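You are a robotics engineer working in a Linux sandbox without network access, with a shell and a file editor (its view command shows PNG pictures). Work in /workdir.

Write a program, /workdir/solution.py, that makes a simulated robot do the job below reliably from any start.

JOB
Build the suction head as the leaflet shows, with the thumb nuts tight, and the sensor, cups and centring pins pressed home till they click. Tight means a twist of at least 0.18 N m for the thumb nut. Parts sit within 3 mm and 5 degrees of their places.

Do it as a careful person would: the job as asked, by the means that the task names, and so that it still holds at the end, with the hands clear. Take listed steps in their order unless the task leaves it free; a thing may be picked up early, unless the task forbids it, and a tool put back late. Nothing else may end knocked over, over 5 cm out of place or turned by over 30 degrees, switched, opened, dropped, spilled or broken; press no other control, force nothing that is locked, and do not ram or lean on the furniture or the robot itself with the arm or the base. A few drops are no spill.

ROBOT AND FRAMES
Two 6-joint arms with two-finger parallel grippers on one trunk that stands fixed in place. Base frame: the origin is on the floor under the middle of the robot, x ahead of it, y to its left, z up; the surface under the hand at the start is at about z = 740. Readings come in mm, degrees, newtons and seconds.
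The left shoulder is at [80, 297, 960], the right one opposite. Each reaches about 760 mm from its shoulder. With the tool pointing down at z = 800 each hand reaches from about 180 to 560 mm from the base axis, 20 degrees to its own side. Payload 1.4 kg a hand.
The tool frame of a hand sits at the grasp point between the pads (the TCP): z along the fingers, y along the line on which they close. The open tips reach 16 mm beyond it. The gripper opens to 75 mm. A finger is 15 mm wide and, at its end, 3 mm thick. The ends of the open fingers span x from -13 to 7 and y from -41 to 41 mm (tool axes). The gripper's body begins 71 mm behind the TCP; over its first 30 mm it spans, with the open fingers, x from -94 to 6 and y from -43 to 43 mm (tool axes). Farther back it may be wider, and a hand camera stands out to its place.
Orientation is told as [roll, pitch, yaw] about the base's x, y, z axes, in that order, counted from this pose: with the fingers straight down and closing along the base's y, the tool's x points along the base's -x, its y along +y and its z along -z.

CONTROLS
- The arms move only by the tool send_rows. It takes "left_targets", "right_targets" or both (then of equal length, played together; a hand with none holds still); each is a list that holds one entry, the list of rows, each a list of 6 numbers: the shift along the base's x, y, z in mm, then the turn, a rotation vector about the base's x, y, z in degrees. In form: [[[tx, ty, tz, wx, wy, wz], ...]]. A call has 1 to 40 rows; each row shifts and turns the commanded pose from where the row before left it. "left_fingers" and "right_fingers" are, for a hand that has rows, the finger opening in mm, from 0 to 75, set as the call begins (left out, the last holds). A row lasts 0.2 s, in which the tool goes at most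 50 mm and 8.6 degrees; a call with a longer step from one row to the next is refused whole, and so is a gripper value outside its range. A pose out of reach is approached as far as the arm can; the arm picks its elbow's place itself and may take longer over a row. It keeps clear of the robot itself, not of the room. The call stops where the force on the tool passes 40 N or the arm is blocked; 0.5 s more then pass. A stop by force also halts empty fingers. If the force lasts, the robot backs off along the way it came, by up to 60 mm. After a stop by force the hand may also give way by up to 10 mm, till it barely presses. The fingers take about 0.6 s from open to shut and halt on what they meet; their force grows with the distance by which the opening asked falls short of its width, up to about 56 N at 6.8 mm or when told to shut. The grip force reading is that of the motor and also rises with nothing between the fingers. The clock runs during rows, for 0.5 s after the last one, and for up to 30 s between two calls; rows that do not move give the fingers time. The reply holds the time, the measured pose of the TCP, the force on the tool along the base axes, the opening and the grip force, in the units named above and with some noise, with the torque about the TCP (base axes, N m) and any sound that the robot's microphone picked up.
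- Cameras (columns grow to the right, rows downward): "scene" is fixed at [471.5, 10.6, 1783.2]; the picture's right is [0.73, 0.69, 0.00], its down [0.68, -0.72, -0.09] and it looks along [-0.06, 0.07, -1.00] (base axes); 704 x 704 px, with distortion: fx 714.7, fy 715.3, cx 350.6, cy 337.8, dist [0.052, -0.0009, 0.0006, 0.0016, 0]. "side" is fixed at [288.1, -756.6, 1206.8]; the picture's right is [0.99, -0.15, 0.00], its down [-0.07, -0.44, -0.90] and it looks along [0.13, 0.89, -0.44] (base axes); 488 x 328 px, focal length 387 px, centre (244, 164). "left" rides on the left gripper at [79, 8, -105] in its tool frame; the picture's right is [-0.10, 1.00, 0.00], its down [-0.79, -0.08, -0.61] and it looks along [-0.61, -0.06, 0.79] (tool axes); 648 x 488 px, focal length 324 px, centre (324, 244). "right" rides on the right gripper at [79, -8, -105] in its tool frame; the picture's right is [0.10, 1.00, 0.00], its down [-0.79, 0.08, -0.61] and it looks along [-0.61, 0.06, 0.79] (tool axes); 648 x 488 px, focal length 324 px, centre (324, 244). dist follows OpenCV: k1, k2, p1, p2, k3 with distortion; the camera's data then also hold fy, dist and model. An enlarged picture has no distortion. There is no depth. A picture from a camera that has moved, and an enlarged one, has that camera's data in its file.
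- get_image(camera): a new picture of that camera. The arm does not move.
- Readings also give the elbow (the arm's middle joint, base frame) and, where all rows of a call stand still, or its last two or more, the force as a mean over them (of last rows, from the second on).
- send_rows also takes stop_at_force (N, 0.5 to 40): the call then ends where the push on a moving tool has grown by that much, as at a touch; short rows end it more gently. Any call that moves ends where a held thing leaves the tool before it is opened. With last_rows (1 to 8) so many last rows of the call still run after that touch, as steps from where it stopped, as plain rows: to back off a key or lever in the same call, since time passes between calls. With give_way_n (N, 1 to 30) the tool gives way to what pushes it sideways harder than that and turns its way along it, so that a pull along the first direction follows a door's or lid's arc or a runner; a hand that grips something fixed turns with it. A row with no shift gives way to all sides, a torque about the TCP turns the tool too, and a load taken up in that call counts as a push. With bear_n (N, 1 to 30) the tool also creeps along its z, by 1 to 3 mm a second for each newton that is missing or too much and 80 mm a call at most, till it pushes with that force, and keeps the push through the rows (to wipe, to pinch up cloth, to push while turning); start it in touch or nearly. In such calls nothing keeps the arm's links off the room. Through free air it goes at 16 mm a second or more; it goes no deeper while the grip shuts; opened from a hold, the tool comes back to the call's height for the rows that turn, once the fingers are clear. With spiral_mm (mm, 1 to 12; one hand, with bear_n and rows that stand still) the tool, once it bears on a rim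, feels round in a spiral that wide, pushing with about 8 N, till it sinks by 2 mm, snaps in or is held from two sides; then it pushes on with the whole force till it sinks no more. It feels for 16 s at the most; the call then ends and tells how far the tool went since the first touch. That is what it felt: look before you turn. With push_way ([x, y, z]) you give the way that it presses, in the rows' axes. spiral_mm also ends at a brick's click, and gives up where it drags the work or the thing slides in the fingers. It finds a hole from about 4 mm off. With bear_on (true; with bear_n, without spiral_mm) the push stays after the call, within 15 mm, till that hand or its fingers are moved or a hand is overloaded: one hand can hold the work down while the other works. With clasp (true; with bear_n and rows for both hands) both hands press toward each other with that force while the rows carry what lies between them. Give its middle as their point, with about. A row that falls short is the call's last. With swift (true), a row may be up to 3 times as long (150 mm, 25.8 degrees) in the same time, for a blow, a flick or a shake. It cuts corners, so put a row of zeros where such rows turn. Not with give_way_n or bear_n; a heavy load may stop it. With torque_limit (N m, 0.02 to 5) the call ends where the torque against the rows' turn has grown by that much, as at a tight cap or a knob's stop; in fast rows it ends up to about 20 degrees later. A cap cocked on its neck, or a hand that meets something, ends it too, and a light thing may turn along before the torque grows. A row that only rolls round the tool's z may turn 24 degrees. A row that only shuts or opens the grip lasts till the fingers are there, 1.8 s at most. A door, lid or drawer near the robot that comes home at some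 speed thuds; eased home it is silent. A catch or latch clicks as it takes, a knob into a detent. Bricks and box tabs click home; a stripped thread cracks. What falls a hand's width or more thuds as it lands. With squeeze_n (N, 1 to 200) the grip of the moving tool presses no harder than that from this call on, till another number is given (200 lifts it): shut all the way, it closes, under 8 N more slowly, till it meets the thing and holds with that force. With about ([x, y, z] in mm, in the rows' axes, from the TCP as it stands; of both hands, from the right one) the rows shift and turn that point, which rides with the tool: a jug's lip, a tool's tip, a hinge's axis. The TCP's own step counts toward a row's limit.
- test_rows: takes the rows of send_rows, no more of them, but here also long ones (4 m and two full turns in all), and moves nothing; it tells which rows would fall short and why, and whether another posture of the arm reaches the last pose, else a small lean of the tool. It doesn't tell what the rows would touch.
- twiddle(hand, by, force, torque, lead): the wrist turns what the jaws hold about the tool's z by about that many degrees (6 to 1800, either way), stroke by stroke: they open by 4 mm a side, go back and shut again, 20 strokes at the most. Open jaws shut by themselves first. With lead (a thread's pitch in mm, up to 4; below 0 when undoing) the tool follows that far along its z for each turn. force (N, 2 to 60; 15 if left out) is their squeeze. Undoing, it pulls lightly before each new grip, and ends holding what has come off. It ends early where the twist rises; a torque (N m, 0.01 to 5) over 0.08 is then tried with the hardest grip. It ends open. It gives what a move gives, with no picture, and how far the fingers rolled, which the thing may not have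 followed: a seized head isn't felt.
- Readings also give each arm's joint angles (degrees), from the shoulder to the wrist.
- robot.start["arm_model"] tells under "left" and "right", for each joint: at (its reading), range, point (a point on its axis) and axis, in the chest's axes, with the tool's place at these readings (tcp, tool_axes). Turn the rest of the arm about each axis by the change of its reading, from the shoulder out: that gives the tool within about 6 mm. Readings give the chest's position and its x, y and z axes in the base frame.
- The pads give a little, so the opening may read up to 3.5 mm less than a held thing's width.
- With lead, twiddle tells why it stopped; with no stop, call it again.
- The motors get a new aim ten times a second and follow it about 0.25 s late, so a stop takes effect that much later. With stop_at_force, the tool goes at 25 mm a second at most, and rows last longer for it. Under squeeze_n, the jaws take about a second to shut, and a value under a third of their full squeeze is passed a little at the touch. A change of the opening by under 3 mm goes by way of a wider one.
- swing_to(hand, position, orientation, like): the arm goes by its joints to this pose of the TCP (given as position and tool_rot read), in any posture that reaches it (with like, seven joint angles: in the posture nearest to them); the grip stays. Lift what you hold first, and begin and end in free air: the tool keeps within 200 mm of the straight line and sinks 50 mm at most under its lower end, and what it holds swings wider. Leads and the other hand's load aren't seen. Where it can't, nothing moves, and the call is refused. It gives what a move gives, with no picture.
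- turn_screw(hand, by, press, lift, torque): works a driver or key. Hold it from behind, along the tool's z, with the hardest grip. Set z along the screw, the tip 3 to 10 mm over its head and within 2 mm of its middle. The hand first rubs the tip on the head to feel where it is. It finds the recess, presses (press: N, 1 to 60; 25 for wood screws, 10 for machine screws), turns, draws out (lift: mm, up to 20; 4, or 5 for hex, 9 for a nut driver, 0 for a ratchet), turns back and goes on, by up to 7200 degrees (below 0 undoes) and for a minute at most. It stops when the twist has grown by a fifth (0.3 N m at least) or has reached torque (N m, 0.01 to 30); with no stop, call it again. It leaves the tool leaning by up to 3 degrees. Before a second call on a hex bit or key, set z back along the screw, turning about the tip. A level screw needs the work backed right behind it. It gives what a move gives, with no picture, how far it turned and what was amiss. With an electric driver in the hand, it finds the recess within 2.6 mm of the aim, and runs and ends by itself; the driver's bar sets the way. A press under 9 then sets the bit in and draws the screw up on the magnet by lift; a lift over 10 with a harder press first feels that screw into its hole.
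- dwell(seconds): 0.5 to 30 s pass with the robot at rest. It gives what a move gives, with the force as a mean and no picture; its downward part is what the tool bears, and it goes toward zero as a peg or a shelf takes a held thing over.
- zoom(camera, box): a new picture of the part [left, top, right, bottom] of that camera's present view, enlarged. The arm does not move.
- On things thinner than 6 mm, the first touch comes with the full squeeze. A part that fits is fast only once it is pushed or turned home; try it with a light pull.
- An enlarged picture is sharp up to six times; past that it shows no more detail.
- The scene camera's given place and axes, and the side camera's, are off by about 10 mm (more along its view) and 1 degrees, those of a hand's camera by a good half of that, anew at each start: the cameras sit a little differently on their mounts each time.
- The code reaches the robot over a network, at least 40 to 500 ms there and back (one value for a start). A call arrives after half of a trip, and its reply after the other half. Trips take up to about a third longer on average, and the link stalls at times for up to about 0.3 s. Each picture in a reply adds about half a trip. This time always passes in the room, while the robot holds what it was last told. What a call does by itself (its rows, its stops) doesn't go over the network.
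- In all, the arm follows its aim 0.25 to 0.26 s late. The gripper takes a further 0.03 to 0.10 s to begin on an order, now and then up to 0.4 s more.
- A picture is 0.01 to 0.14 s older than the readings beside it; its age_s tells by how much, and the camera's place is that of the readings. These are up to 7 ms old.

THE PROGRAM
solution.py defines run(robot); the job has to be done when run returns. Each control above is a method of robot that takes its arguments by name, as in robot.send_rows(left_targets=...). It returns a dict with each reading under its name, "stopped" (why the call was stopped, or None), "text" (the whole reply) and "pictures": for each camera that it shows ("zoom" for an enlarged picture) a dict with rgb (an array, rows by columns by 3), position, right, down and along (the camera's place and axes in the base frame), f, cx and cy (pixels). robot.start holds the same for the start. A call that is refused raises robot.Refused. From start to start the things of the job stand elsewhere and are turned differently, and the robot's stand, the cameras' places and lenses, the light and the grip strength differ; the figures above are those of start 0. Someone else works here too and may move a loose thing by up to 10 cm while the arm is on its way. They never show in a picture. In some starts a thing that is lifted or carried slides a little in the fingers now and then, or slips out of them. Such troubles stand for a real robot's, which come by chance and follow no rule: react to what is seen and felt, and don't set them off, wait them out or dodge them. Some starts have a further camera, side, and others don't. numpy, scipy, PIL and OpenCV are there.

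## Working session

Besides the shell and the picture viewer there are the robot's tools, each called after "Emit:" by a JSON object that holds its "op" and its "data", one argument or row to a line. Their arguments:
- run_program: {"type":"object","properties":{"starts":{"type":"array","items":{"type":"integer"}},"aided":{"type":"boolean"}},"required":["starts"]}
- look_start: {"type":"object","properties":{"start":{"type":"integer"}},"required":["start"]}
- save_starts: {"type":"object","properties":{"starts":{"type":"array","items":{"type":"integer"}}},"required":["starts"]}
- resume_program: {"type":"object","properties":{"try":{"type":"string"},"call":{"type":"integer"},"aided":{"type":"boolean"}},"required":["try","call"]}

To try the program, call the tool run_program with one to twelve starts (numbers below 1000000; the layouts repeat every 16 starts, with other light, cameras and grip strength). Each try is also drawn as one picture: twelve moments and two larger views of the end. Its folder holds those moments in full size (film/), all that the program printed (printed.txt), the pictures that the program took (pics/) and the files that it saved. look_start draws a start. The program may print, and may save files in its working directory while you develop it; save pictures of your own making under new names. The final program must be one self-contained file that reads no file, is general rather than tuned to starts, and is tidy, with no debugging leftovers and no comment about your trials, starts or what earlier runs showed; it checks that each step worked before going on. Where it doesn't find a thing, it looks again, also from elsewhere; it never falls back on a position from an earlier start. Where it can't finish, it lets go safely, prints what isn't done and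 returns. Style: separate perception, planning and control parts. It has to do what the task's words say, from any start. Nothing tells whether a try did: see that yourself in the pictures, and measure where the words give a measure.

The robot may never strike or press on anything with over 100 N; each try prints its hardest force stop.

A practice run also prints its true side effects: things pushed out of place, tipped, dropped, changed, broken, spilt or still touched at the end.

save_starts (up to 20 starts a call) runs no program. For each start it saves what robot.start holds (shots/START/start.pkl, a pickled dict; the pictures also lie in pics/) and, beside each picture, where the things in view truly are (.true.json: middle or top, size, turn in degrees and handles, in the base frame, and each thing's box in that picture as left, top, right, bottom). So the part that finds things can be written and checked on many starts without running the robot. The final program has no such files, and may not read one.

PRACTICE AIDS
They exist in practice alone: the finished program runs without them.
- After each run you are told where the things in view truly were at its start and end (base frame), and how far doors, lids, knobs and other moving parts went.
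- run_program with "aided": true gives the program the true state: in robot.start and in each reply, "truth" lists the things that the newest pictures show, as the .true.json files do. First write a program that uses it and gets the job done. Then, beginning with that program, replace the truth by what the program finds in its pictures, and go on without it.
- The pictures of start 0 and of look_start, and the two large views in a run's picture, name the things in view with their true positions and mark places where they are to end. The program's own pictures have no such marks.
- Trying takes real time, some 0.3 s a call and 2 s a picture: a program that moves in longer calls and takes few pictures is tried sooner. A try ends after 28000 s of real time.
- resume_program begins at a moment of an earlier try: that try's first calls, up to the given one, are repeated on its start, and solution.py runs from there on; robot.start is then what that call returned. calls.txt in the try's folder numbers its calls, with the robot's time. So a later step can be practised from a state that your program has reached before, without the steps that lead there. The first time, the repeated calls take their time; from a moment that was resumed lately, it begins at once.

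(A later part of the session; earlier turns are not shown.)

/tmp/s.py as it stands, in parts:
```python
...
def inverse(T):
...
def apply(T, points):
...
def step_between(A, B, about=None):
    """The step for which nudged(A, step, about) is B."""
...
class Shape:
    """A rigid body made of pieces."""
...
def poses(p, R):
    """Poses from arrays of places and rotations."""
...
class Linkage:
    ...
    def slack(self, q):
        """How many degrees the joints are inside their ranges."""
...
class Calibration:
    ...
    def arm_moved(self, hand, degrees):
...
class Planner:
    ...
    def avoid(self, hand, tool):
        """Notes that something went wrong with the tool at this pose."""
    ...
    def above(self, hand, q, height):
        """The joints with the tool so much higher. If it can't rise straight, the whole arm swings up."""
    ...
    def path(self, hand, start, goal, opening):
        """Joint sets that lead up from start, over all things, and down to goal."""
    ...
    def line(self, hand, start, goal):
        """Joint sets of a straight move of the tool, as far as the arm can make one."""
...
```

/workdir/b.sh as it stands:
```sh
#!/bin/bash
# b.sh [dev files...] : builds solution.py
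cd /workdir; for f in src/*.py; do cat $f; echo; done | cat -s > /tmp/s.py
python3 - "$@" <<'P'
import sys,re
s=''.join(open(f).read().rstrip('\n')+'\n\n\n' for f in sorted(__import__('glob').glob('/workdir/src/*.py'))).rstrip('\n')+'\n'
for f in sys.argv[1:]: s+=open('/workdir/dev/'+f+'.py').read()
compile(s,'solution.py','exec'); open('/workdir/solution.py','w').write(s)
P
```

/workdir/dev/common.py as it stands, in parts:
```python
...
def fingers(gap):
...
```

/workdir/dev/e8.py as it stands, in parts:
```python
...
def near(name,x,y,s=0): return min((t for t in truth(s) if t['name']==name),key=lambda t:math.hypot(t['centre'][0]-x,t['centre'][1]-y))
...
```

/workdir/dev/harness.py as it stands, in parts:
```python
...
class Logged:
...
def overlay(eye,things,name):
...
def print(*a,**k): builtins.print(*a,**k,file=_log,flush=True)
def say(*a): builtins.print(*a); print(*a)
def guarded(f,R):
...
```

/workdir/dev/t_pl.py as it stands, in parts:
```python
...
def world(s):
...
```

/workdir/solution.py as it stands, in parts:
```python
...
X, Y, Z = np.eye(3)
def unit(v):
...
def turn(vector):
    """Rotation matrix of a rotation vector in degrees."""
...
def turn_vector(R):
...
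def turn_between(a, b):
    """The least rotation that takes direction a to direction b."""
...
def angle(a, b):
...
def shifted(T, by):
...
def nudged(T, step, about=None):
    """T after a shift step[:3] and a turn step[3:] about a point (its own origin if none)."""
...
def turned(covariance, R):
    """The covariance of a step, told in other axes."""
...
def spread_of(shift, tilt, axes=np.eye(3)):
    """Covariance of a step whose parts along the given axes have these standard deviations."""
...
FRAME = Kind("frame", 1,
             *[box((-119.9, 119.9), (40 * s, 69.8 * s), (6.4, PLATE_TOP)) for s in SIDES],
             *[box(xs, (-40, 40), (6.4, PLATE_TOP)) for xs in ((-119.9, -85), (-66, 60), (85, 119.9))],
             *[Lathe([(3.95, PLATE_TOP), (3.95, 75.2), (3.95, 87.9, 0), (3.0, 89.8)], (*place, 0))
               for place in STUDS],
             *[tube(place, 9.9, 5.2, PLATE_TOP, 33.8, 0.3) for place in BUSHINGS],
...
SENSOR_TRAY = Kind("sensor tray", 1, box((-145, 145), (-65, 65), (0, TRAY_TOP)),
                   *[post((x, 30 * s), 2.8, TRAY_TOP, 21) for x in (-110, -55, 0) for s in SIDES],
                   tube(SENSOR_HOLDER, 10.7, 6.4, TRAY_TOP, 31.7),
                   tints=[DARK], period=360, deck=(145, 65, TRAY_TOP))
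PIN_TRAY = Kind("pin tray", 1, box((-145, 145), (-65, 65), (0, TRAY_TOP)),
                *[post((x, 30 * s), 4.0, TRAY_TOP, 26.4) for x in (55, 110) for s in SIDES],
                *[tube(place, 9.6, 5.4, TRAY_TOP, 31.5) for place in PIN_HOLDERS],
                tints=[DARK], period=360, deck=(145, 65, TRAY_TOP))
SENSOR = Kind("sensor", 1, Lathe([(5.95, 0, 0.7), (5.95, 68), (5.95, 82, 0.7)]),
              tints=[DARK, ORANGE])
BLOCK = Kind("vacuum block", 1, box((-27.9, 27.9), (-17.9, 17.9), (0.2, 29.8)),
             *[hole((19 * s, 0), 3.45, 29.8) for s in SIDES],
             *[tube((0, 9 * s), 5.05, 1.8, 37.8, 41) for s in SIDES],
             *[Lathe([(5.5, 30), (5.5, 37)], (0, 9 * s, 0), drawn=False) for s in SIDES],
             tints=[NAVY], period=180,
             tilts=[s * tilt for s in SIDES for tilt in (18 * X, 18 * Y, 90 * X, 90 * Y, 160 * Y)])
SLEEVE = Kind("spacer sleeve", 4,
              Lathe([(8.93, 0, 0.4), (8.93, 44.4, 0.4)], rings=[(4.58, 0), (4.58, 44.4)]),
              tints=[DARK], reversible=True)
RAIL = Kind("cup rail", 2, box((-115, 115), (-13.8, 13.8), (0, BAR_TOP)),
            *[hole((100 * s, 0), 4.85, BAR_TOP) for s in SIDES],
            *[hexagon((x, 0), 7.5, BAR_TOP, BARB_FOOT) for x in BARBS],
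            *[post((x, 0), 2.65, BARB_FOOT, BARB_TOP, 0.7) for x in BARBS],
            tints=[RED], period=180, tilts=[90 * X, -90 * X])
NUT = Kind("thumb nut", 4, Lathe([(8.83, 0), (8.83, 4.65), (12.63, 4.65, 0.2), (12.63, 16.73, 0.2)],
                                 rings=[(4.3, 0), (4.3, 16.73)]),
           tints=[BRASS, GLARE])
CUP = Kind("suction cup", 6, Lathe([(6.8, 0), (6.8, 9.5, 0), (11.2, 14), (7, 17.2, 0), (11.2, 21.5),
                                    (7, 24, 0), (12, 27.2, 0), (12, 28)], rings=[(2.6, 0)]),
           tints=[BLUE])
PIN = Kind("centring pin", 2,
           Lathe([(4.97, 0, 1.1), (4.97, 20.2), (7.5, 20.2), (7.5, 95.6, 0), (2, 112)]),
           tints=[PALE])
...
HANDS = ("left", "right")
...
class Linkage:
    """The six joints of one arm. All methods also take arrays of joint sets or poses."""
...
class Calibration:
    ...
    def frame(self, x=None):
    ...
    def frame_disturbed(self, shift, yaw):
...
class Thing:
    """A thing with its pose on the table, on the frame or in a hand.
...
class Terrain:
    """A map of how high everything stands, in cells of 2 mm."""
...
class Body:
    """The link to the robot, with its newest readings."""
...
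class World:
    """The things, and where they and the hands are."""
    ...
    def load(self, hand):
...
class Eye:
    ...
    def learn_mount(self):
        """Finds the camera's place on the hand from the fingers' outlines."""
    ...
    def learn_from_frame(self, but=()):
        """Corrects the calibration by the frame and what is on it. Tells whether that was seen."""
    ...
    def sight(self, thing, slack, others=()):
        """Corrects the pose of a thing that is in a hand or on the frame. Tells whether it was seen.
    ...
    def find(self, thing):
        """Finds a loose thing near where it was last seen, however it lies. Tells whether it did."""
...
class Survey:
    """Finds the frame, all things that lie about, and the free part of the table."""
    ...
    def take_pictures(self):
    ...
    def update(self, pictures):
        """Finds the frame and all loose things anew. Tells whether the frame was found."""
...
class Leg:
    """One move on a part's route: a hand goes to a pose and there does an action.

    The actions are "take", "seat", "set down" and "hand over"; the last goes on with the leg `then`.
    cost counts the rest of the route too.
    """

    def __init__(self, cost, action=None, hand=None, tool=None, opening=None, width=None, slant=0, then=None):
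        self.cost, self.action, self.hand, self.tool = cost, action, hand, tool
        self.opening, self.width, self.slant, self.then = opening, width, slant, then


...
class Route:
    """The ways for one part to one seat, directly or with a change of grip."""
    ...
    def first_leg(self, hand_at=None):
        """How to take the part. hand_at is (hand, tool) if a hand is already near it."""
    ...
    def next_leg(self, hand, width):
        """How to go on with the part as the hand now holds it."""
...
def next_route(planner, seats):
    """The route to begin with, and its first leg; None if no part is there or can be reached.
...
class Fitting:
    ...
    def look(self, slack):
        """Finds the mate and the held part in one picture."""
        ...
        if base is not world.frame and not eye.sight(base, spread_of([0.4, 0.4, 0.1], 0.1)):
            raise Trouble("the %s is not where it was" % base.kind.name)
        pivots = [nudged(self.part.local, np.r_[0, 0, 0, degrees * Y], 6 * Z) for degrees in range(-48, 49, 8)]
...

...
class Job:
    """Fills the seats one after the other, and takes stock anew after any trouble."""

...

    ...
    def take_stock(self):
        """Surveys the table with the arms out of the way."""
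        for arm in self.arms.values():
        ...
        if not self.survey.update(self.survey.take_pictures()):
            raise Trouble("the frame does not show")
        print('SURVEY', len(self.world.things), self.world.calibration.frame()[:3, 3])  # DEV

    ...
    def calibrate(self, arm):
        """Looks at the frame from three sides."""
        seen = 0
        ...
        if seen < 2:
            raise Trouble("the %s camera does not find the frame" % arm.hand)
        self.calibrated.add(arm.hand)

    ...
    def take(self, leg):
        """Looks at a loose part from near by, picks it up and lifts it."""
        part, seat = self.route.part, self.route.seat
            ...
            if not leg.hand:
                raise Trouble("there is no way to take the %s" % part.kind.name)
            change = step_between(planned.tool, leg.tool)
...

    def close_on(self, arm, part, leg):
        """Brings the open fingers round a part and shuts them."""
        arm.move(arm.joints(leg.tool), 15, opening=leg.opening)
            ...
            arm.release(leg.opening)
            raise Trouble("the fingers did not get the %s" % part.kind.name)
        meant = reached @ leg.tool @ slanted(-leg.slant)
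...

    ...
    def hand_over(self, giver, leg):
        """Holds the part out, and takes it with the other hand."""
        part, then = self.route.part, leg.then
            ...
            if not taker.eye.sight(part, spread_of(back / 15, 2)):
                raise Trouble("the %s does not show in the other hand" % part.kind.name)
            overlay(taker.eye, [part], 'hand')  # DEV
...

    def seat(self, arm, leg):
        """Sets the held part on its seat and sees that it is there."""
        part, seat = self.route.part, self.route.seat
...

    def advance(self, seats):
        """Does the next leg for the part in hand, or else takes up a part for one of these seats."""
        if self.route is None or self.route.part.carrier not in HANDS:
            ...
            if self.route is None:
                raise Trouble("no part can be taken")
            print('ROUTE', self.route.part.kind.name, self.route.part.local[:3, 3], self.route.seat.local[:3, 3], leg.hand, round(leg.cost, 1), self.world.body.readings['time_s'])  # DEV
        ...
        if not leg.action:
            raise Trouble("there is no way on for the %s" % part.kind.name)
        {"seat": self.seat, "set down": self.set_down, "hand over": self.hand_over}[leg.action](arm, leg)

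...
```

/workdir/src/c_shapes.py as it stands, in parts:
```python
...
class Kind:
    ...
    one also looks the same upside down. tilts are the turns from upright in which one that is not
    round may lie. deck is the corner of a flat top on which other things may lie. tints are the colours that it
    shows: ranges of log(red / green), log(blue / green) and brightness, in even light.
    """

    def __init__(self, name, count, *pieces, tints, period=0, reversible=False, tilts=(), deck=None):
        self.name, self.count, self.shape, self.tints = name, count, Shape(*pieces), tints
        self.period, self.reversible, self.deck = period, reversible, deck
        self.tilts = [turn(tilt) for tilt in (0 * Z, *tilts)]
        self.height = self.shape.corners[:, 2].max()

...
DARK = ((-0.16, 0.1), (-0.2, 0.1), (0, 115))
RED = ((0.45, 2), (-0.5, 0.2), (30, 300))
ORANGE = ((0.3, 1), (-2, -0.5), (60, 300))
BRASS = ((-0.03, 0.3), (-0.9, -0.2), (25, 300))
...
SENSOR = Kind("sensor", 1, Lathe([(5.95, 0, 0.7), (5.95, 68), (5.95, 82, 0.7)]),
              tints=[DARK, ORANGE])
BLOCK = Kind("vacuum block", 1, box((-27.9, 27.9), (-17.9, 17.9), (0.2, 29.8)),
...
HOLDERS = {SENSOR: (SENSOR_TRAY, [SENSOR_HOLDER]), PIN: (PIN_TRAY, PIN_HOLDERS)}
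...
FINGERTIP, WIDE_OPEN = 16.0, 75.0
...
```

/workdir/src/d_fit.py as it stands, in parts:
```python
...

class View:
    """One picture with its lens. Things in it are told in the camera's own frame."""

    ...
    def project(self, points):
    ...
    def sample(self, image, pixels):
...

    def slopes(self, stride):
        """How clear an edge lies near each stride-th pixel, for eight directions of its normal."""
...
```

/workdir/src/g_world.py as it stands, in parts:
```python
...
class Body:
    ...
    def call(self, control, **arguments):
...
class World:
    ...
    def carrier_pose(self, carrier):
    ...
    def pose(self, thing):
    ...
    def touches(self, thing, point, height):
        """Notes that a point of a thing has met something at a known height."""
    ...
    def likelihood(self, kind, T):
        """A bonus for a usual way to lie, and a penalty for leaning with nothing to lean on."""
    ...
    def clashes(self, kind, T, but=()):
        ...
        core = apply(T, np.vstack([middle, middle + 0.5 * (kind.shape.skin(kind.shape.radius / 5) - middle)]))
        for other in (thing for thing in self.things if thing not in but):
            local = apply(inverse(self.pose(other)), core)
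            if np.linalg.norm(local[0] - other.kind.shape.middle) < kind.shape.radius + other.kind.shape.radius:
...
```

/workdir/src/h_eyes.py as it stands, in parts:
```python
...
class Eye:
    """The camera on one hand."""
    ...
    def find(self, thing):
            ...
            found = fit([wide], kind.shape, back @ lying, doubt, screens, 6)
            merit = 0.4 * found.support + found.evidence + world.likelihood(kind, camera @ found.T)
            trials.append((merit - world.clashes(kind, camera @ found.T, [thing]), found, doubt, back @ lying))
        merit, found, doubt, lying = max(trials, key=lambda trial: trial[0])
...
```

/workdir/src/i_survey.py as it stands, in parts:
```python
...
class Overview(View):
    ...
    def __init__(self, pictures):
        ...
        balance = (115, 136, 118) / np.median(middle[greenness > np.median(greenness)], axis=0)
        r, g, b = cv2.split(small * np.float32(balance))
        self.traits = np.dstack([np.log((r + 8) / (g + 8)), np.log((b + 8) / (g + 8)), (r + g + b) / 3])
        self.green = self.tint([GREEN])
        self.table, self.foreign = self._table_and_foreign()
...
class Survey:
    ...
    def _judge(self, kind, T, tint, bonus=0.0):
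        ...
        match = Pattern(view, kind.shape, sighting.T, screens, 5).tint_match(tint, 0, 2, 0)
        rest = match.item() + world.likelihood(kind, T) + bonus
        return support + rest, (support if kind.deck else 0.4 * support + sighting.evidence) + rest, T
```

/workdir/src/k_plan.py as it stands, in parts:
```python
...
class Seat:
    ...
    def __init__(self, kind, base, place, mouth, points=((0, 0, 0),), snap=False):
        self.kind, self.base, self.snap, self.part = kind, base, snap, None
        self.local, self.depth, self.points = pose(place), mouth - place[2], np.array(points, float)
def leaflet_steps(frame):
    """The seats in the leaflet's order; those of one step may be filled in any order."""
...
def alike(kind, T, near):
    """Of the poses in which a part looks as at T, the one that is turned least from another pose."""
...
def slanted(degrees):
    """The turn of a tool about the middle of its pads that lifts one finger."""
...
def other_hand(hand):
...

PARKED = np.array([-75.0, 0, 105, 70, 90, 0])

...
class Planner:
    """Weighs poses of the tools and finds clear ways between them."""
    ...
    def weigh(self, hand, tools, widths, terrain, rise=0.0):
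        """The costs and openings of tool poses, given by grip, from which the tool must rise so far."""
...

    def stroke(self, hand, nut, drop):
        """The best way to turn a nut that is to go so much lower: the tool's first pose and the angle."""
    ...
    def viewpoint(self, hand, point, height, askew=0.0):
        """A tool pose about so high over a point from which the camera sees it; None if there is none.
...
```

View /tmp/m.png

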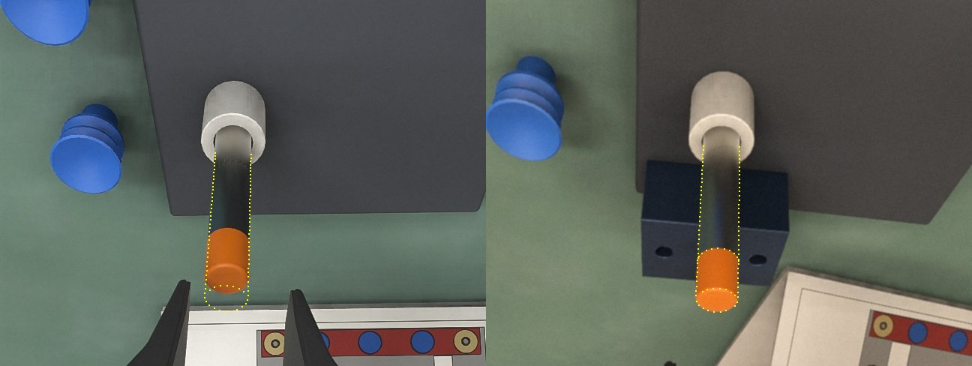

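```bash
cd /workdir
python3 - <<'E'
import re
def sub(f,a,b):
    s=open('/workdir/src/'+f).read(); assert s.count(a)==1,(f,a,s.count(a)); open('/workdir/src/'+f,'w').write(s.replace(a,b))
sub('c_shapes.py','''    round may lie. deck is the corner of a flat top on which other things may lie. tints are the colours that it
    shows: ranges of log(red / green), log(blue / green) and brightness, in even light.
    """

    def __init__(self, name, count, *pieces, tints, period=0, reversible=False, tilts=(), deck=None):
        self.name, self.count, self.shape, self.tints = name, count, Shape(*pieces), tints
        self.period, self.reversible, self.deck = period, reversible, deck
''','''    round may lie. deck is the corner of a flat top on which other things may lie. tints are the
    colours that it shows: ranges of log(red / green), log(blue / green) and brightness, in even
    light. cap is the colour of its top end, if only that end has it.
    """

    def __init__(self, name, count, *pieces, tints, period=0, reversible=False, tilts=(), deck=None, cap=None):
        self.name, self.count, self.shape, self.tints = name, count, Shape(*pieces), tints
        self.period, self.reversible, self.deck, self.cap = period, reversible, deck, cap
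''')
sub('c_shapes.py','tints=[DARK, ORANGE])','tints=[DARK, ORANGE], cap=ORANGE)')
sub('c_shapes.py','ORANGE = ((0.3, 1), (-2, -0.5), (60, 300))','ORANGE = ((0.3, 1.2), (-2.5, -0.5), (40, 300))')
sub('d_fit.py','''class View:
    """One picture''','''def traits(rgb):
    """The three numbers by which a tint is told."""
    r, g, b = np.moveaxis(rgb, -1, 0)
    return np.stack([np.log((r + 8) / (g + 8)), np.log((b + 8) / (g + 8)), (r + g + b) / 3], -1)


class View:
    """One picture''')
sub('d_fit.py','''    def slopes(self, stride):''','''    def cap_bonus(self, kind, T):
        """A bonus if the colour of a kind's cap shows at its top, and a penalty if at its foot."""
        if kind.cap is None:
            return 0.0
        ends = np.outer(np.r_[3:12:2, kind.height - np.r_[3:12:2]], Z)
        seen, (low, high) = traits(self.sample(self.tone, self.project(apply(T, ends)))), np.array(kind.cap).T
        foot, top = ((seen > low) & (seen < high)).all(1).reshape(2, -1).mean(1)
        return 0.4 * float(top - foot)

    def slopes(self, stride):''')
sub('i_survey.py','''        r, g, b = cv2.split(small * np.float32(balance))
        self.traits = np.dstack([np.log((r + 8) / (g + 8)), np.log((b + 8) / (g + 8)), (r + g + b) / 3])
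''','''        self.traits = np.ascontiguousarray(traits(small * np.float32(balance)))
''')
sub('i_survey.py','rest = match.item() + world.likelihood(kind, T) + bonus','rest = match.item() + world.likelihood(kind, T) + view.cap_bonus(kind, sighting.T) + bonus')
sub('g_world.py','''        for other in (thing for thing in self.things if thing not in but):
            local = apply(inverse(self.pose(other)), core)''','''        tray, _ = HOLDERS.get(kind, (None, ()))
        for other in (thing for thing in self.things if thing not in but and thing.kind is not tray):
            local = apply(inverse(self.pose(other)), core)''')
sub('h_eyes.py','''            merit = 0.4 * found.support + found.evidence + world.likelihood(kind, camera @ found.T)
''','''            merit = (0.4 * found.support + found.evidence + wide.cap_bonus(kind, found.T)
                     + world.likelihood(kind, camera @ found.T))
''')
E
cat > src/m_control.py <<'E'
# ======================================================================================
# Control: moving one arm
# ======================================================================================

STILL = [0.0] * 6
FULL_SQUEEZE = 200


class Trouble(Exception):
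    """A step did not work. The job takes stock and tries again."""


class Blocked(Trouble):
    """The arm was stopped by what it met."""


class Lost(Trouble):
    """A part has left the fingers."""


class Arm:
    """Drives one arm by its joints.

    Friction keeps each joint short of its aim by a lag, so the aim is led ahead by that much.
    Where a joint then stops is partly chance, and once at rest it takes a larger lead to break it
    loose. The joints are springs, so the arm pushes by aiming beyond what it touches.
    """

    LAG = np.array([0.24, 0.78, 0.55, 0.42, 0.34, 0.38])
    SCATTER = np.array([0.09, 0.15, 0.25, 0.28, 0.13, 0.13])
    BREAKAWAY = np.array([0.5, 1.2, 1.1, 1.2, 0.7, 0.7])
    STIFFNESS = np.array([80.0, 80, 80, 10, 10, 10])

    def __init__(self, planner, hand):
        self.planner, self.world, self.body, self.hand = planner, planner.world, planner.world.body, hand
        self.calibration, self.links = self.world.calibration, self.world.calibration.links[hand]
        self.eye = Eye(self.world, hand)
        self.aim, self.leads = self.q, np.array([-self.LAG, self.LAG])
        self.held_width, self.sounds = None, ""

    @property
    def q(self):
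        return self.body.joints(self.hand)

    @property
    def tool(self):
        return self.world.carrier_pose(self.hand)

    @property
    def opening(self):
        return self.body.opening(self.hand)

    def joints(self, tools):
        """The joints for a pose or an array of poses."""
        q = self.calibration.joints(self.hand, tools)
        if self.links.slack(q).min() < 0:
            self.planner.avoid(self.hand, tools.reshape(-1, 4, 4)[self.links.slack(q).argmin()])
            raise Trouble("a pose is out of reach")
        return q

    def act(self, control, **arguments):
        """Makes a call that may move this arm."""
        before = self.q
        reply = self.body.call(control, **arguments)
        self.calibration.arm_moved(self.hand, np.abs(self.q - before).max())
        self.sounds += str(reply.get("heard") or "")
        return reply

    def send(self, rows, opening=None, **options):
        options[self.hand + "_targets"] = [[[float(v) for v in row] for row in rows]]
        if opening is not None:
            options[self.hand + "_fingers"] = float(np.clip(opening, 0, WIDE_OPEN))
        stopped = self.act("send_rows", **options)["stopped"]
        if stopped:
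            self.aim = self.q
        if self.held_width and self.opening < self.held_width - 4:
            self.held_width = None
            self.relax()
            raise Lost("the part has left the fingers")
        if stopped:
            raise Blocked(stopped)

    def grip(self, squeeze=FULL_SQUEEZE):
        """Shuts the fingers. Gives their opening."""
        self.send([STILL], 0, squeeze_n=squeeze)
        return self.opening

    def release(self, opening):
        self.held_width = None
        self.send([STILL], opening)

    def rows_to(self, aims, pace):
        """Rows that lead the aim through these joint sets, at most `pace` mm a row."""
        marks = np.vstack([self.aim, aims])
        T = self.links.pose(marks)
        steps = np.array([step_between(a, b) for a, b in zip(T, T[1:])])
        lengths = np.maximum(np.linalg.norm(steps[:, :3], axis=1) / pace,
                             np.linalg.norm(steps[:, 3:], axis=1) / (pace / 5.5))
        along = np.r_[0, np.cumsum(lengths + 1e-9)]
        count = int(along[-1]) + 1
        weights = np.r_[0.5, np.ones(count - 1), 0.5, 0.2] if count > 1 else np.array([0.7, 0.3])
        at = np.r_[0, np.cumsum(weights)] / weights.sum() * along[-1]
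        T = self.links.pose(np.array([np.interp(at, along, column) for column in marks.T]).T)
        return [step_between(a, b) for a, b in zip(T, T[1:])]

    def play(self, rows, aim, free, opening=None, **options):
        """Sends rows that end at this aim. Tells whether they ran; in free air they have to."""
        try:
            for first in range(0, len(rows), 40):
                self.send(rows[first:first + 40], opening, **options)
        except Blocked:
            if free:
                raise
            return False
        self.aim = aim
        return True

    def follow(self, path, pace=44.0, opening=None, free=True, **options):
        """Moves through joint sets that lie close together. In free air, it checks that it arrives."""
        lead, last, aims = self.aim - self.q, self.q, []
        for q in path:
            lead = np.clip(lead + 8 * (q - last), *self.leads)
            aims.append(q + lead)
            last = q
        ran = self.play(self.rows_to(np.array(aims), pace) + [STILL], aims[-1], free, opening, **options)
        print('   go', ((self.q - last) * 100).round(), (lead * 100).round(), step_between(self.links.pose(last), self.links.pose(self.q))[:3])  # DEV
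        if free and np.abs(self.q - last).max() > 3:
            self.planner.avoid(self.hand, self.calibration.tool(self.hand, last))
            self.relax()
            raise Blocked("the arm fell short")
        if free:
            led = np.array([lead <= self.leads[0], lead >= self.leads[1]])
            self.leads = np.clip(self.leads + 0.12 * led * np.clip(last - self.q, -0.5, 0.5),
                                 [-1.7 * self.LAG, 0.4 * self.LAG], [-0.4 * self.LAG, 1.7 * self.LAG])
        return ran

    def travel(self, q, opening=None):
        """Goes to a joint set over all things."""
        width = self.opening if opening is None else max(opening, self.opening)
        self.follow(self.planner.path(self.hand, self.q, q, width), opening=opening)

    def move(self, q, pace=20.0, **options):
        """Goes straight to a joint set."""
        return self.follow(self.planner.line(self.hand, self.q, q), pace, **options)

    def rise(self, height, pace=20.0):
        self.move(self.planner.above(self.hand, self.q, height), pace)

    def set_aim(self, *aims):
        """Gives the joints these aims one after the other, with a row each if they are near."""
        marks = [self.aim]
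        for aim in aims:
            marks += list(np.linspace(marks[-1], aim, int(np.abs(aim - marks[-1]).max() / 2.5) + 2)[1:])
        T = self.links.pose(np.array(marks))
        return self.play([step_between(a, b) for a, b in zip(T, T[1:])] + [STILL], aims[-1], free=False)

    def relax(self):
        """Sets the aim to where the arm is, so that it no longer pushes."""
        self.aim = self.q
        self.act("swing_to", hand=self.hand, position=self.body.readings[self.hand + "_position"],
                 orientation=self.body.readings[self.hand + "_tool_rot"])

    def levers(self, point):
        """How far a point of the tool moves, and the tool turns, for a degree of each joint."""
        tools = self.calibration.tool(self.hand, self.q + np.vstack([0 * self.q, np.eye(6) / 10]))
        return 10 * np.array([step_between(tools[0], tool, apply(tools[0], point)) for tool in tools[1:]]).T

    def wind_up(self, point, force=(0, 0, 0), torque=(0, 0, 0)):
        """By how much to lead the joints so that a point of the tool bears on something like this."""
        work = self.levers(point).T @ np.r_[np.array(force) / 1000, np.radians(torque)]
        lead = np.degrees(np.degrees(work) / self.STIFFNESS)
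        return lead + np.clip(2 * lead, *self.leads)

    def trim(self, points, goals, way, tolerance, tries):
        """Puts points of the tool on parallel lines. Gives how far off they stay.

        Each try moves those joints with which it is likely to end nearest, after a run-up.
        """
        across = np.linalg.svd(way[None])[2][1:]
        for attempt in range(tries + 1):
            q, miss = self.q, ((goals - apply(self.tool, points)) @ across.T).ravel()
            worst = np.linalg.norm(miss.reshape(-1, 2), axis=1).max()
            if worst < tolerance * (1 + 0.1 * attempt) or attempt == tries:
                return worst
            levers, plans = np.vstack([across @ self.levers(point)[:3] for point in points]), []
            for base, *wrist in list(itertools.product((0, 1), repeat=4))[1:]:
                used = levers * (base, 0, 0, *wrist)
                need = np.linalg.solve(used.T @ used + 0.04 * np.eye(6), used.T @ miss)
                plans.append((np.sum((miss - used @ need) ** 2) + np.sum((used * self.SCATTER) ** 2)
                              + 0.04 * need @ need, need.clip(-3, 3)))
            need = min(plans, key=lambda plan: plan[0])[1]
            side = np.sign(need)
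            back = q - side * (self.BREAKAWAY + 0.25) * (np.abs(need) + self.LAG < self.BREAKAWAY + 0.15)
            aim = q + need + side * self.LAG
            self.set_aim(back, back, aim, aim)
            print('   trim', miss.round(2), (need * 100).round(), ((self.q - q) * 100).round())  # DEV

    def dip(self, point, depth):
        """Lowers a point of the tool by the shoulder alone, or raises it; no other joint slips then."""
        degrees = depth / -self.levers(point)[2, 1]
        lead = self.leads[int(degrees > 0), 1]
        self.set_aim(*[self.q + np.eye(6)[1] * (lead + share * degrees) for share in (0, 0.5, 0.85, 1)])
E
```

```text
(no output)
```

```bash
cd /workdir && cat > src/n_skills.py <<'E'
# ======================================================================================
# Control: setting a held part on its seat
# ======================================================================================

class Astray(Trouble):
    """Something is not where it was seen."""


class Fitting:
    """The work of one arm at one seat, with the part in its fingers."""

    HOVER, GAP = 14.0, 5.0
    SLIP = spread_of([2.0, 0.5, 2.0], [2, 6, 2])
    CREEP = spread_of([0.15, 0.1, 0.15], 0.3)

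    def __init__(self, arm, seat, part):
        self.arm, self.world, self.seat, self.part = arm, arm.world, seat, part

    def home(self):
        """The pose that the part is to have."""
        return alike(self.part.kind, self.world.pose(self.seat.base) @ self.seat.local, self.world.pose(self.part))

    def joints_at(self, height):
        """The joints with which the part is so high over its seat."""
        return self.arm.joints(shifted(self.home(), height * Z) @ inverse(self.part.local))

    def points(self):
        """The points of the part that meet its mate, in its own frame."""
        flipped = self.part.kind.reversible and self.world.pose(self.part)[2, 2] < 0
        return self.seat.points + flipped * self.part.kind.height * Z

    def tip(self):
        """The middle of those points, in the tool frame."""
        return apply(self.part.local, self.points().mean(0))

    def misses(self):
        """How far each of these points is from its place."""
        return apply(self.world.pose(self.part), self.points()) - apply(self.home(), self.points())

    def height(self):
        return self.misses()[:, 2].max()

    def look(self, slack):
        """Finds the mate and the held part in one picture."""
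        eye, world, base = self.arm.eye, self.world, self.seat.base
        eye.look(apply(self.arm.tool, self.tip()) + 6 * Z, 32 + np.ptp(self.points()) / 2)
        if not eye.learn_from_frame():
            raise Astray("the frame is not where it was")
        if base is not world.frame and not eye.sight(base, spread_of([0.4, 0.4, 0.1], 0.1)):
            raise Astray("the %s is not where it was" % base.kind.name)
        pivots = [nudged(self.part.local, np.r_[0, 0, 0, degrees * Y], 6 * Z) for degrees in range(-48, 49, 8)]
        seen = eye.sight(self.part, slack) or eye.sight(self.part, 9 * self.SLIP, pivots)
        overlay(eye, [self.part, world.frame, base], 'seat')  # DEV
        if not seen:
            raise Trouble("the %s does not show in the fingers" % self.part.kind.name)
        print('  misses', self.misses().round(2).tolist(), 'tilt', round(angle(self.world.pose(self.part)[:3, 2], self.home()[:3, 2]), 1))  # DEV

    def approach(self, tool):
        """Brings the part over its seat. Tells whether it still sits in the fingers as it did."""
        self.arm.travel(self.arm.joints(shifted(tool, (self.seat.depth + self.HOVER) * Z)))
        before = self.part.local
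        self.look(self.SLIP)
        slip = step_between(before, self.part.local, 6 * Z)
        return np.linalg.norm(slip[:3]) < 6 and angle(before[:3, 2], self.part.local[:3, 2]) < 7

    def aim_at_mouth(self, offset):
        """Aims the part at the mouth of its mate from just above, and dips it in."""
        arm, mouth = self.arm, self.seat.depth
        clear = self.misses()[:, 2].min() - mouth
        if not self.GAP - 2 < clear < self.GAP + 4:
            arm.dip(self.tip(), clear - self.GAP - 0.5)
        goals = apply(self.home(), self.points()) + (mouth - 0.3) * Z + offset * (1, 1, 0)
        off = arm.trim(apply(self.part.local, self.points()), goals, unit(arm.levers(self.tip())[:3, 1]), 0.55, 6)
        arm.dip(self.tip(), self.height() - mouth + 2.5)
        print('  dipped', round(off, 2), (self.misses() - mouth * Z).round(2).tolist())  # DEV

    def takes(self):
        """Pushes the part on from the mouth. Tells whether it goes."""
        mouth = self.seat.depth
        self.arm.move(self.joints_at(mouth - 7), 5, free=False)
        print('  pushed', (self.misses() - mouth * Z).round(2).tolist())  # DEV
        if self.height() > mouth - 4:
            self.wiggle(2.0, 0.8)
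            print('  wiggled', (self.misses() - mouth * Z).round(2).tolist())  # DEV
        if self.height() > mouth - 4:
            self.world.calibration.frame_disturbed(0.3, 0.15)
            self.look(self.CREEP)
        if self.height() > mouth - 3.5:
            self.world.touches(self.part, self.points()[self.misses()[:, 2].argmax()], self.home()[2, 3] + mouth - 0.5)
            print('  touch', (self.misses() - mouth * Z).round(2).tolist())  # DEV
            return False
        return True

    def enter(self):
        """Gets the part's underside past the mouth of its mate. If it misses, it aims a little aside."""
        arm = self.arm
        offsets = [0 * Z] * 2 + [0.9 * turn(yaw * Z) @ arm.tool[:3, 1] for yaw in (90, 270, 0, 180)]
        for attempt, offset in enumerate(offsets):
            if attempt:
                arm.set_aim(arm.q)
                arm.rise(self.GAP + 2, 8)
            if attempt % 3 == 0 or np.abs(self.misses()[:, :2]).max() > 4:
                arm.move(self.joints_at(self.seat.depth + self.GAP + 2), 8)
                self.look(self.CREEP)
            self.aim_at_mouth(offset)
            if self.takes():
                return
        arm.set_aim(arm.q)
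        arm.planner.avoid(arm.hand, arm.tool)
        raise Trouble("the %s does not go onto its seat" % self.part.kind.name)

    def wiggle(self, force, sideways):
        """Pushes the part down while pushing it to all sides in turn."""
        arm, twist = self.arm, 0.12 * sideways * np.ptp(self.points()) / 200
        leads = [arm.wind_up(self.tip(), sideways * turn(yaw * Z) @ X - force * Z,
                             twist * math.sin(math.radians(1.5 * yaw)) * Z) for yaw in range(0, 720, 60)]
        arm.set_aim(*[arm.q + lead for lead in leads], arm.q + arm.wind_up(self.tip(), -force * Z))

    def slide_home(self):
        """Lowers the part along its mate as far as it goes easily."""
        catches = 0
        while self.height() > 1.0 and catches < (1 if self.seat.snap else 5) and not self.clicked():
            before = self.height()
            goal = max(before - 26, -2.0)
            self.arm.move(self.joints_at(goal), 10, free=False)
            print('  slid', self.misses().round(1).tolist(), self.arm.sounds)  # DEV
            if self.height() > max(goal + 5, 1.0) or self.height() > before - 1:
                catches += 1
                if not self.seat.snap:
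                    self.wiggle(2.0 + catches, 1.0 + 0.3 * catches)
                    print('  wiggled', self.misses().round(1).tolist())  # DEV

    def clicked(self):
        return "snap" in self.arm.sounds or "click" in self.arm.sounds

    def press(self):
        """Presses the part down till it clicks."""
        for force in (6, 11, 17, 24):
            if not self.clicked():
                self.arm.set_aim(self.joints_at(max(self.height() - 5, 0)) + self.arm.wind_up(self.tip(), -force * Z))
                print('  pressed', force, self.misses().round(1).tolist(), self.arm.body.readings[self.arm.hand + '_wrist_force'], self.arm.sounds)  # DEV

    def push_home(self):
        self.slide_home()
        if self.seat.snap:
            self.press()

    def let_go(self, opening):
        """Leaves the part where it is."""
        self.arm.set_aim(self.arm.q)
        self.world.hand_over(self.part, "frame")
        self.arm.release(opening)
        self.world.calibration.frame_disturbed(1.0, 0.5)


def inspect(arm, seat, part):
    """Looks for a part on its seat from where the arm is. Gives how high it sits; None if it isn't there."""
    world, kind = arm.world, seat.kind
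    home = alike(kind, seat.base.local @ seat.local, part.local)
    height = float(np.clip(part.local[2, 3] - home[2, 3], 0, seat.depth))
    arm.eye.look(apply(world.pose(world.frame) @ home, kind.shape.middle) + height * Z, kind.shape.radius + 15)
    if not arm.eye.learn_from_frame([part]):
        raise Astray("the frame is not where it was")
    part.local, part.doubt = shifted(home, height * Z), spread_of([0.5, 0.5, 1.5 + height / 2], [1.5, 1.5, 0.5])
    seen = arm.eye.sight(part, 0 * part.doubt, [shifted(home, up * Z) for up in np.arange(0, seat.depth, 4)])
    overlay(arm.eye, [part, world.frame], 'done')  # DEV
    heights = apply(part.local, kind.shape.middle + seat.points) - apply(home, kind.shape.middle + seat.points)
    print('  inspect', seen, heights.round(2).tolist(), 'tilt', round(angle(part.local[:3, 2], home[:3, 2]), 1))  # DEV
    return heights[:, 2].max() if seen else None
E
cat > src/o_nuts.py <<'E'
# ======================================================================================
# Control: the thumb nuts
# ======================================================================================

PITCH = 1.25


def swivel(arm, axis, degrees, rise, press=0.0, pace=44.0, **options):
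    """Turns the tool clockwise about an upright axis while it rises so far. Tells whether the rows ran."""
    step = np.r_[rise * Z, -degrees * Z]
    tools = np.array([nudged(arm.tool, share * step, axis) for share in np.linspace(0, 1, int(abs(degrees) / 3) + 2)])
    return arm.follow(arm.joints(pose(-press * Z) @ tools[1:]), pace, **options)


class Threading(Fitting):
    """Starts a held nut on its stud."""

    def takes(self):
        """Turns the nut on the tip of the stud, and tries it with a light pull."""
        arm, axis = self.arm, self.home()[:3, 3]
        arm.move(self.joints_at(self.seat.depth - 6), 5, free=False)
        print('  pushed', (self.misses() - self.seat.depth * Z).round(2).tolist(), arm.sounds)  # DEV
        degrees = arm.planner.room_to_turn(arm.hand, axis, self.part)
        swivel(arm, axis, degrees, 0, 3.0, 30, free=False)
        print('  turned', degrees, (self.misses() - self.seat.depth * Z).round(2).tolist(), arm.sounds)  # DEV
        low = self.height()
        arm.move(self.joints_at(low + 7), 5, free=False)
        print('  pulled', round(self.height() - low, 2), arm.sounds, arm.body.readings[arm.hand + '_wrist_force'])  # DEV
        if self.height() < low + 3.5:
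            return True
        arm.rise(4, 8)
        swivel(arm, axis, -degrees, 0)
        return False

    def push_home(self):
        """The rest of the way is not pushed but turned."""
E
python3 - <<'E'
def sub(f,a,b):
    s=open('/workdir/src/'+f).read(); assert s.count(a)==1,(f,a,s.count(a)); open('/workdir/src/'+f,'w').write(s.replace(a,b))
sub('k_plan.py','''    def stroke(self, hand, nut, drop):''','''    def room_to_turn(self, hand, axis, nut):
        """How far a hand that holds a nut can turn clockwise about an upright axis."""
        angles = np.arange(0, 211, 5)
        tools = np.array([nudged(self.world.carrier_pose(hand), np.r_[0, 0, 0, -degrees * Z], axis) for degrees in angles])
        costs = self.weigh(hand, tools[None], np.array([25.0]), Terrain(self.world, [nut]), 15)[0][0]
        return angles[max(np.argmin(np.r_[costs < max(3, costs[0] + 1), False]) - 1, 0)]

    def stroke(self, hand, nut, drop):''')
sub('k_plan.py','self.kind, self.base, self.snap, self.part = kind, base, snap, None','self.kind, self.base, self.snap, self.part, self.done = kind, base, snap, None, False')
E
cat > src/p_job.py <<'E'
# ======================================================================================
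# The job
# ======================================================================================

class Job:
    """Fills the seats one after the other, and takes stock anew after any trouble."""

    LOOK_HEIGHT, PATIENCE = 55.0, 40

    def __init__(self, robot):
        self.robot, self.world = robot, World(Body(robot))
        self.planner, self.survey = Planner(self.world), Survey(self.world)
        self.arms = {hand: Arm(self.planner, hand) for hand in HANDS}
        self.calibrated, self.stale, self.route, self.troubles = set(), True, None, 0

    # ---- Getting ready ----

    def park(self, arm):
        """Takes an arm out of the way; a loaded one stays over the table."""
        q = ASIDE if self.world.load(arm.hand) else PARKED
        if np.abs(arm.q - q).max() > 4:
            if self.world.ground is None:
                arm.follow(np.linspace(arm.q, q, 40)[1:])
            else:
                arm.travel(q)

    def use(self, hand):
        """Gives an arm, with the other one out of its way."""
        self.park(self.arms[other_hand(hand)])
        return self.arms[hand]

    def take_stock(self):
        """Surveys the table with the arms out of the way."""
        for arm in self.arms.values():
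            self.park(arm)
        if not self.survey.update(self.survey.take_pictures()):
            raise Astray("the frame does not show")
        self.stale = False
        print('SURVEY', len(self.world.things), self.world.calibration.frame()[:3, 3])  # DEV

    def calibrate(self, arm):
        """Looks at the frame from three sides."""
        seen = 0
        for askew, height in ((0, 190), (-55, 175), (55, 175), (25, 230), (-25, 230)):
            tool = self.planner.viewpoint(arm.hand, self.world.pose(self.world.frame)[:3, 3], height,
                                          askew * arm.links.mirror)
            if tool is not None and seen < 3:
                arm.travel(arm.joints(tool), WIDE_OPEN)
                arm.eye.look()
                if not seen:
                    arm.eye.learn_mount()
                seen += arm.eye.learn_from_frame()
                overlay(arm.eye, [self.world.frame], 'cal')  # DEV
        if seen < 2:
            raise Astray("the %s camera does not find the frame" % arm.hand)
        self.calibrated.add(arm.hand)

    def get_ready(self):
        if self.stale:
            self.take_stock()
        for hand in HANDS:
            if hand not in self.calibrated:
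                self.calibrate(self.use(hand))

    # ---- The legs of a route ----

    def take(self, leg):
        """Looks at a loose part from near by, picks it up and lifts it."""
        part, seat = self.route.part, self.route.seat
        for _ in range(4):
            arm, planned = self.use(leg.hand), leg
            arm.travel(self.planner.above(arm.hand, arm.joints(leg.tool), self.LOOK_HEIGHT), leg.opening)
            arm.eye.look(apply(part.local, part.kind.shape.middle), part.kind.shape.radius + 16)
            found = arm.eye.find(part)
            overlay(arm.eye, [part], 'find')  # DEV
            if not found:
                self.planner.avoid(arm.hand, leg.tool)
                raise Astray("the %s is not where it was" % part.kind.name)
            leg = Route(self.planner, part, seat).first_leg((leg.hand, leg.tool))
            if not leg.hand:
                raise Trouble("there is no way to take the %s" % part.kind.name)
            change = step_between(planned.tool, leg.tool)
            print('  take', leg.hand, round(leg.cost, 1), change, 'slant', leg.slant, 'open', leg.opening)  # DEV
            if leg.hand == planned.hand and np.linalg.norm(change[3:]) < 35 and np.linalg.norm(change[:3]) < 30:
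                break
        else:
            raise Astray("the %s does not show clearly" % part.kind.name)
        if np.linalg.norm(change) > 8:
            arm.move(self.planner.above(arm.hand, arm.joints(leg.tool), self.LOOK_HEIGHT), 30, opening=leg.opening)
        self.close_on(arm, part, leg)
        arm.rise(30, 12 if part.kind in HOLDERS else 20)

    def close_on(self, arm, part, leg):
        """Brings the open fingers round a part and shuts them."""
        arm.move(arm.joints(leg.tool), 15, opening=leg.opening)
        if abs(arm.tool[2, 3] - leg.tool[2, 3]) > 2:
            arm.dip(9 * Z, arm.tool[2, 3] - leg.tool[2, 3])
        arm.trim(9 * Z[None], apply(leg.tool, [9 * Z]), leg.tool[:3, 2], 2.2, 1)
        reached = inverse(arm.tool)
        width = arm.grip()
        print('  grip', width, step_between(leg.tool, inverse(reached)), step_between(inverse(reached), arm.tool))  # DEV
        if not leg.width - 4 < width < leg.width + 3:
            self.planner.avoid(arm.hand, leg.tool)
            arm.release(leg.opening)
            raise Astray("the fingers did not get the %s" % part.kind.name)
        meant = reached @ leg.tool @ slanted(-leg.slant)
        between = apply(meant, 9 * Z)
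        squared = np.r_[-between[1] * Y, turn_vector(turn_between(meant[:3, 1], Y))]
        part.local, part.carrier = nudged(reached @ self.world.pose(part), squared, between), arm.hand
        part.doubt = spread_of([1.0, 0.4, 1.0], [1, 3, 1]) * (1 + abs(leg.slant) / 6)
        arm.held_width = width

    def set_down(self, arm, leg):
        part = self.route.part
        arm.travel(self.planner.above(arm.hand, arm.joints(leg.tool), 25))
        arm.move(arm.joints(shifted(leg.tool, -2.5 * Z)), 8, free=False)
        arm.set_aim(arm.q)
        self.world.hand_over(part, "table")
        arm.release(leg.opening)
        arm.rise(40)

    def hand_over(self, giver, leg):
        """Holds the part out, and takes it with the other hand."""
        part, then = self.route.part, leg.then
        taker, take = self.arms[then.hand], inverse(part.local) @ then.tool
        giver.travel(giver.joints(leg.tool))
        for back in (70, 35):
            q = taker.joints(self.world.pose(part) @ take @ pose(-back * Z))
            taker.travel(q, then.opening) if back > 50 else taker.move(q)
            taker.eye.look(apply(self.world.pose(part), part.kind.shape.middle), part.kind.shape.radius + 20)
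            seen = taker.eye.sight(part, spread_of(back / 15, 2))
            overlay(taker.eye, [part], 'hand')  # DEV
            if not seen:
                raise Trouble("the %s does not show in the other hand" % part.kind.name)
        then.tool = self.world.pose(part) @ take
        self.close_on(taker, part, then)
        giver.release(leg.opening)
        giver.move(giver.joints(giver.tool @ pose(-50 * Z)))
        self.park(giver)

    def seat(self, arm, leg):
        """Sets the held part on its seat and sees that it is there."""
        part, seat = self.route.part, self.route.seat
        fitting = (Threading if part.kind is NUT else Fitting)(arm, seat, part)
        if not fitting.approach(leg.tool):
            return
        arm.sounds = ""
        fitting.enter()
        fitting.push_home()
        fitting.let_go(leg.opening)
        seat.part = part
        arm.rise(35)
        height = inspect(arm, seat, part)
        say('SEATED', part.kind.name, height if height is None else round(height, 1), arm.sounds, arm.body.readings['time_s'])  # DEV
        seat.done = True

    def advance(self, seats):
        """Does the next leg for the part in hand, or else takes up a part for one of these seats."""
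        if self.route is None or self.route.part.carrier not in HANDS:
            self.route, leg = next_route(self.planner, seats)
            if self.route is None:
                raise Astray("no part can be taken")
            print('ROUTE', self.route.part.kind.name, self.route.part.local[:3, 3], self.route.seat.local[:3, 3], leg.hand, round(leg.cost, 1), self.world.body.readings['time_s'])  # DEV
            self.take(leg)
            return
        part, arm = self.route.part, self.use(self.route.part.carrier)
        leg = Route(self.planner, part, self.route.seat).next_leg(arm.hand, arm.held_width + 1.5)
        print(' LEG', leg.action, round(leg.cost, 1), self.world.body.readings['time_s'])  # DEV
        if not leg.action:
            raise Trouble("there is no way on for the %s" % part.kind.name)
        {"seat": self.seat, "set down": self.set_down, "hand over": self.hand_over}[leg.action](arm, leg)
E
sed -i 's/^PARKED = np.array(\[-75.0, 0, 105, 70, 90, 0\])/PARKED, ASIDE = np.array([[-75.0, 0, 105, 70, 90, 0], [-10, 22, 112, 42, 90, 0]])/' src/k_plan.py
cat >> dev/harness.py <<'E'
KINDS={k.name:k for k in (FRAME,SENSOR_TRAY,PIN_TRAY,SENSOR,BLOCK,SLEEVE,RAIL,NUT,CUP,PIN)}
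def checkpoint(J,seats):
    W=J.world; c=W.calibration; ix=lambda t: W.things.index(t) if t in W.things else None
    d=dict(n=J.robot.n,x=c.x,P=c.P,first=c.frame_at_first,things=[(t.kind.name,t.local,t.doubt,t.carrier) for t in W.things],ground=None if W.ground is None else np.float32(W.ground),top=W.table_top,camera=J.survey.camera,
      arms={h:(a.aim,a.leads,a.held_width) for h,a in J.arms.items()},cal=J.calibrated,stale=J.stale,fail=J.planner.failures,seats=[(ix(s.part),s.done) for s in seats],
      route=J.route and J.route.part.carrier in HANDS and (ix(J.route.part),seats.index(J.route.seat)),scene={k:(np.zeros_like(v) if k=='rgb' else v) for k,v in J.robot.start['pictures']['scene'].items()})
    import gzip; pickle.dump(d,gzip.open('ck%04d.pkl'%J.robot.n,'wb',1)); print('CK',J.robot.n)
def restore(J,f):
    import gzip; d=pickle.load(gzip.open(f)); W=J.world; c=W.calibration; J.robot.n=d['n']
    c.x,c.P,c.frame_at_first=d['x'],d['P'],d['first']; W.things=[W.frame]+[Thing(KINDS[k],l,o,ca) for k,l,o,ca in d['things'][1:]]
    W.ground,W.table_top,J.survey.camera,J.calibrated,J.stale,J.planner.failures=np.float64(d['ground']),d['top'],d['camera'],d['cal'],d['stale'],d['fail']
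    for h,a in J.arms.items(): a.aim,a.leads,a.held_width=d['arms'][h]
    J.robot.start=dict(J.robot.start,pictures=dict(scene=d['scene'])); seats=[]
    for step in leaflet_steps(W.frame):
        for s,(k,done) in zip(step,d['seats'][len(seats):]): s.part,s.done=None if k is None else W.things[k],done
        seats+=step
        if d['route'] and J.route is None and d['route'][1]<len(seats): J.route=Route(J.planner,W.things[d['route'][0]],seats[d['route'][1]])
        yield step
E
cat > dev/f1.py <<'E'
def run(robot):
    R=Logged(robot); J=Job(R); all_seats=[]
    def job():
        for a in J.arms.values(): a.relax()
        for k,seats in enumerate(leaflet_steps(J.world.frame)):
            all_seats.extend(seats)
            if k==3: checkpoint(J,all_seats); continue
            while not all(x.done for x in seats):
                J.get_ready(); checkpoint(J,all_seats); J.advance([x for x in seats if not x.done])
    guarded(job,R)
E
./b.sh harness f1; python3 -c "
exec(open('/workdir/solution.py').read().split('# ---------------- development')[0])
L=Linkage('right'); print(L.pose(ASIDE).round(1),L.pose(PARKED).round(1))"
```

```text
[[-1.000e+00  2.000e-01  1.000e-01  3.650e+02]
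 [ 2.000e-01  1.000e+00 -0.000e+00 -3.538e+02]
 [-1.000e-01  0.000e+00 -1.000e+00  8.351e+02]
 [ 0.000e+00  0.000e+00  0.000e+00  1.000e+00]] [[-3.000e-01  1.000e+00  0.000e+00  1.245e+02]
 [ 1.000e+00  3.000e-01 -1.000e-01 -5.408e+02]
 [-1.000e-01  0.000e+00 -1.000e+00  9.754e+02]
 [ 0.000e+00  0.000e+00  0.000e+00  1.000e+00]]
```

```bash
cd /workdir && sed -i 's/\[-10, 22, 112, 42, 90, 0\]/[-12, 14, 102, 54, 90, 0]/' src/k_plan.py && ./b.sh harness f1; python3 -c "
exec(open('/workdir/solution.py').read().split('# ---------------- development')[0])
L=Linkage('right'); print(L.pose(ASIDE)[:3,3].round(1))"
```

```text
[ 381.6 -368.4  918.5]
```

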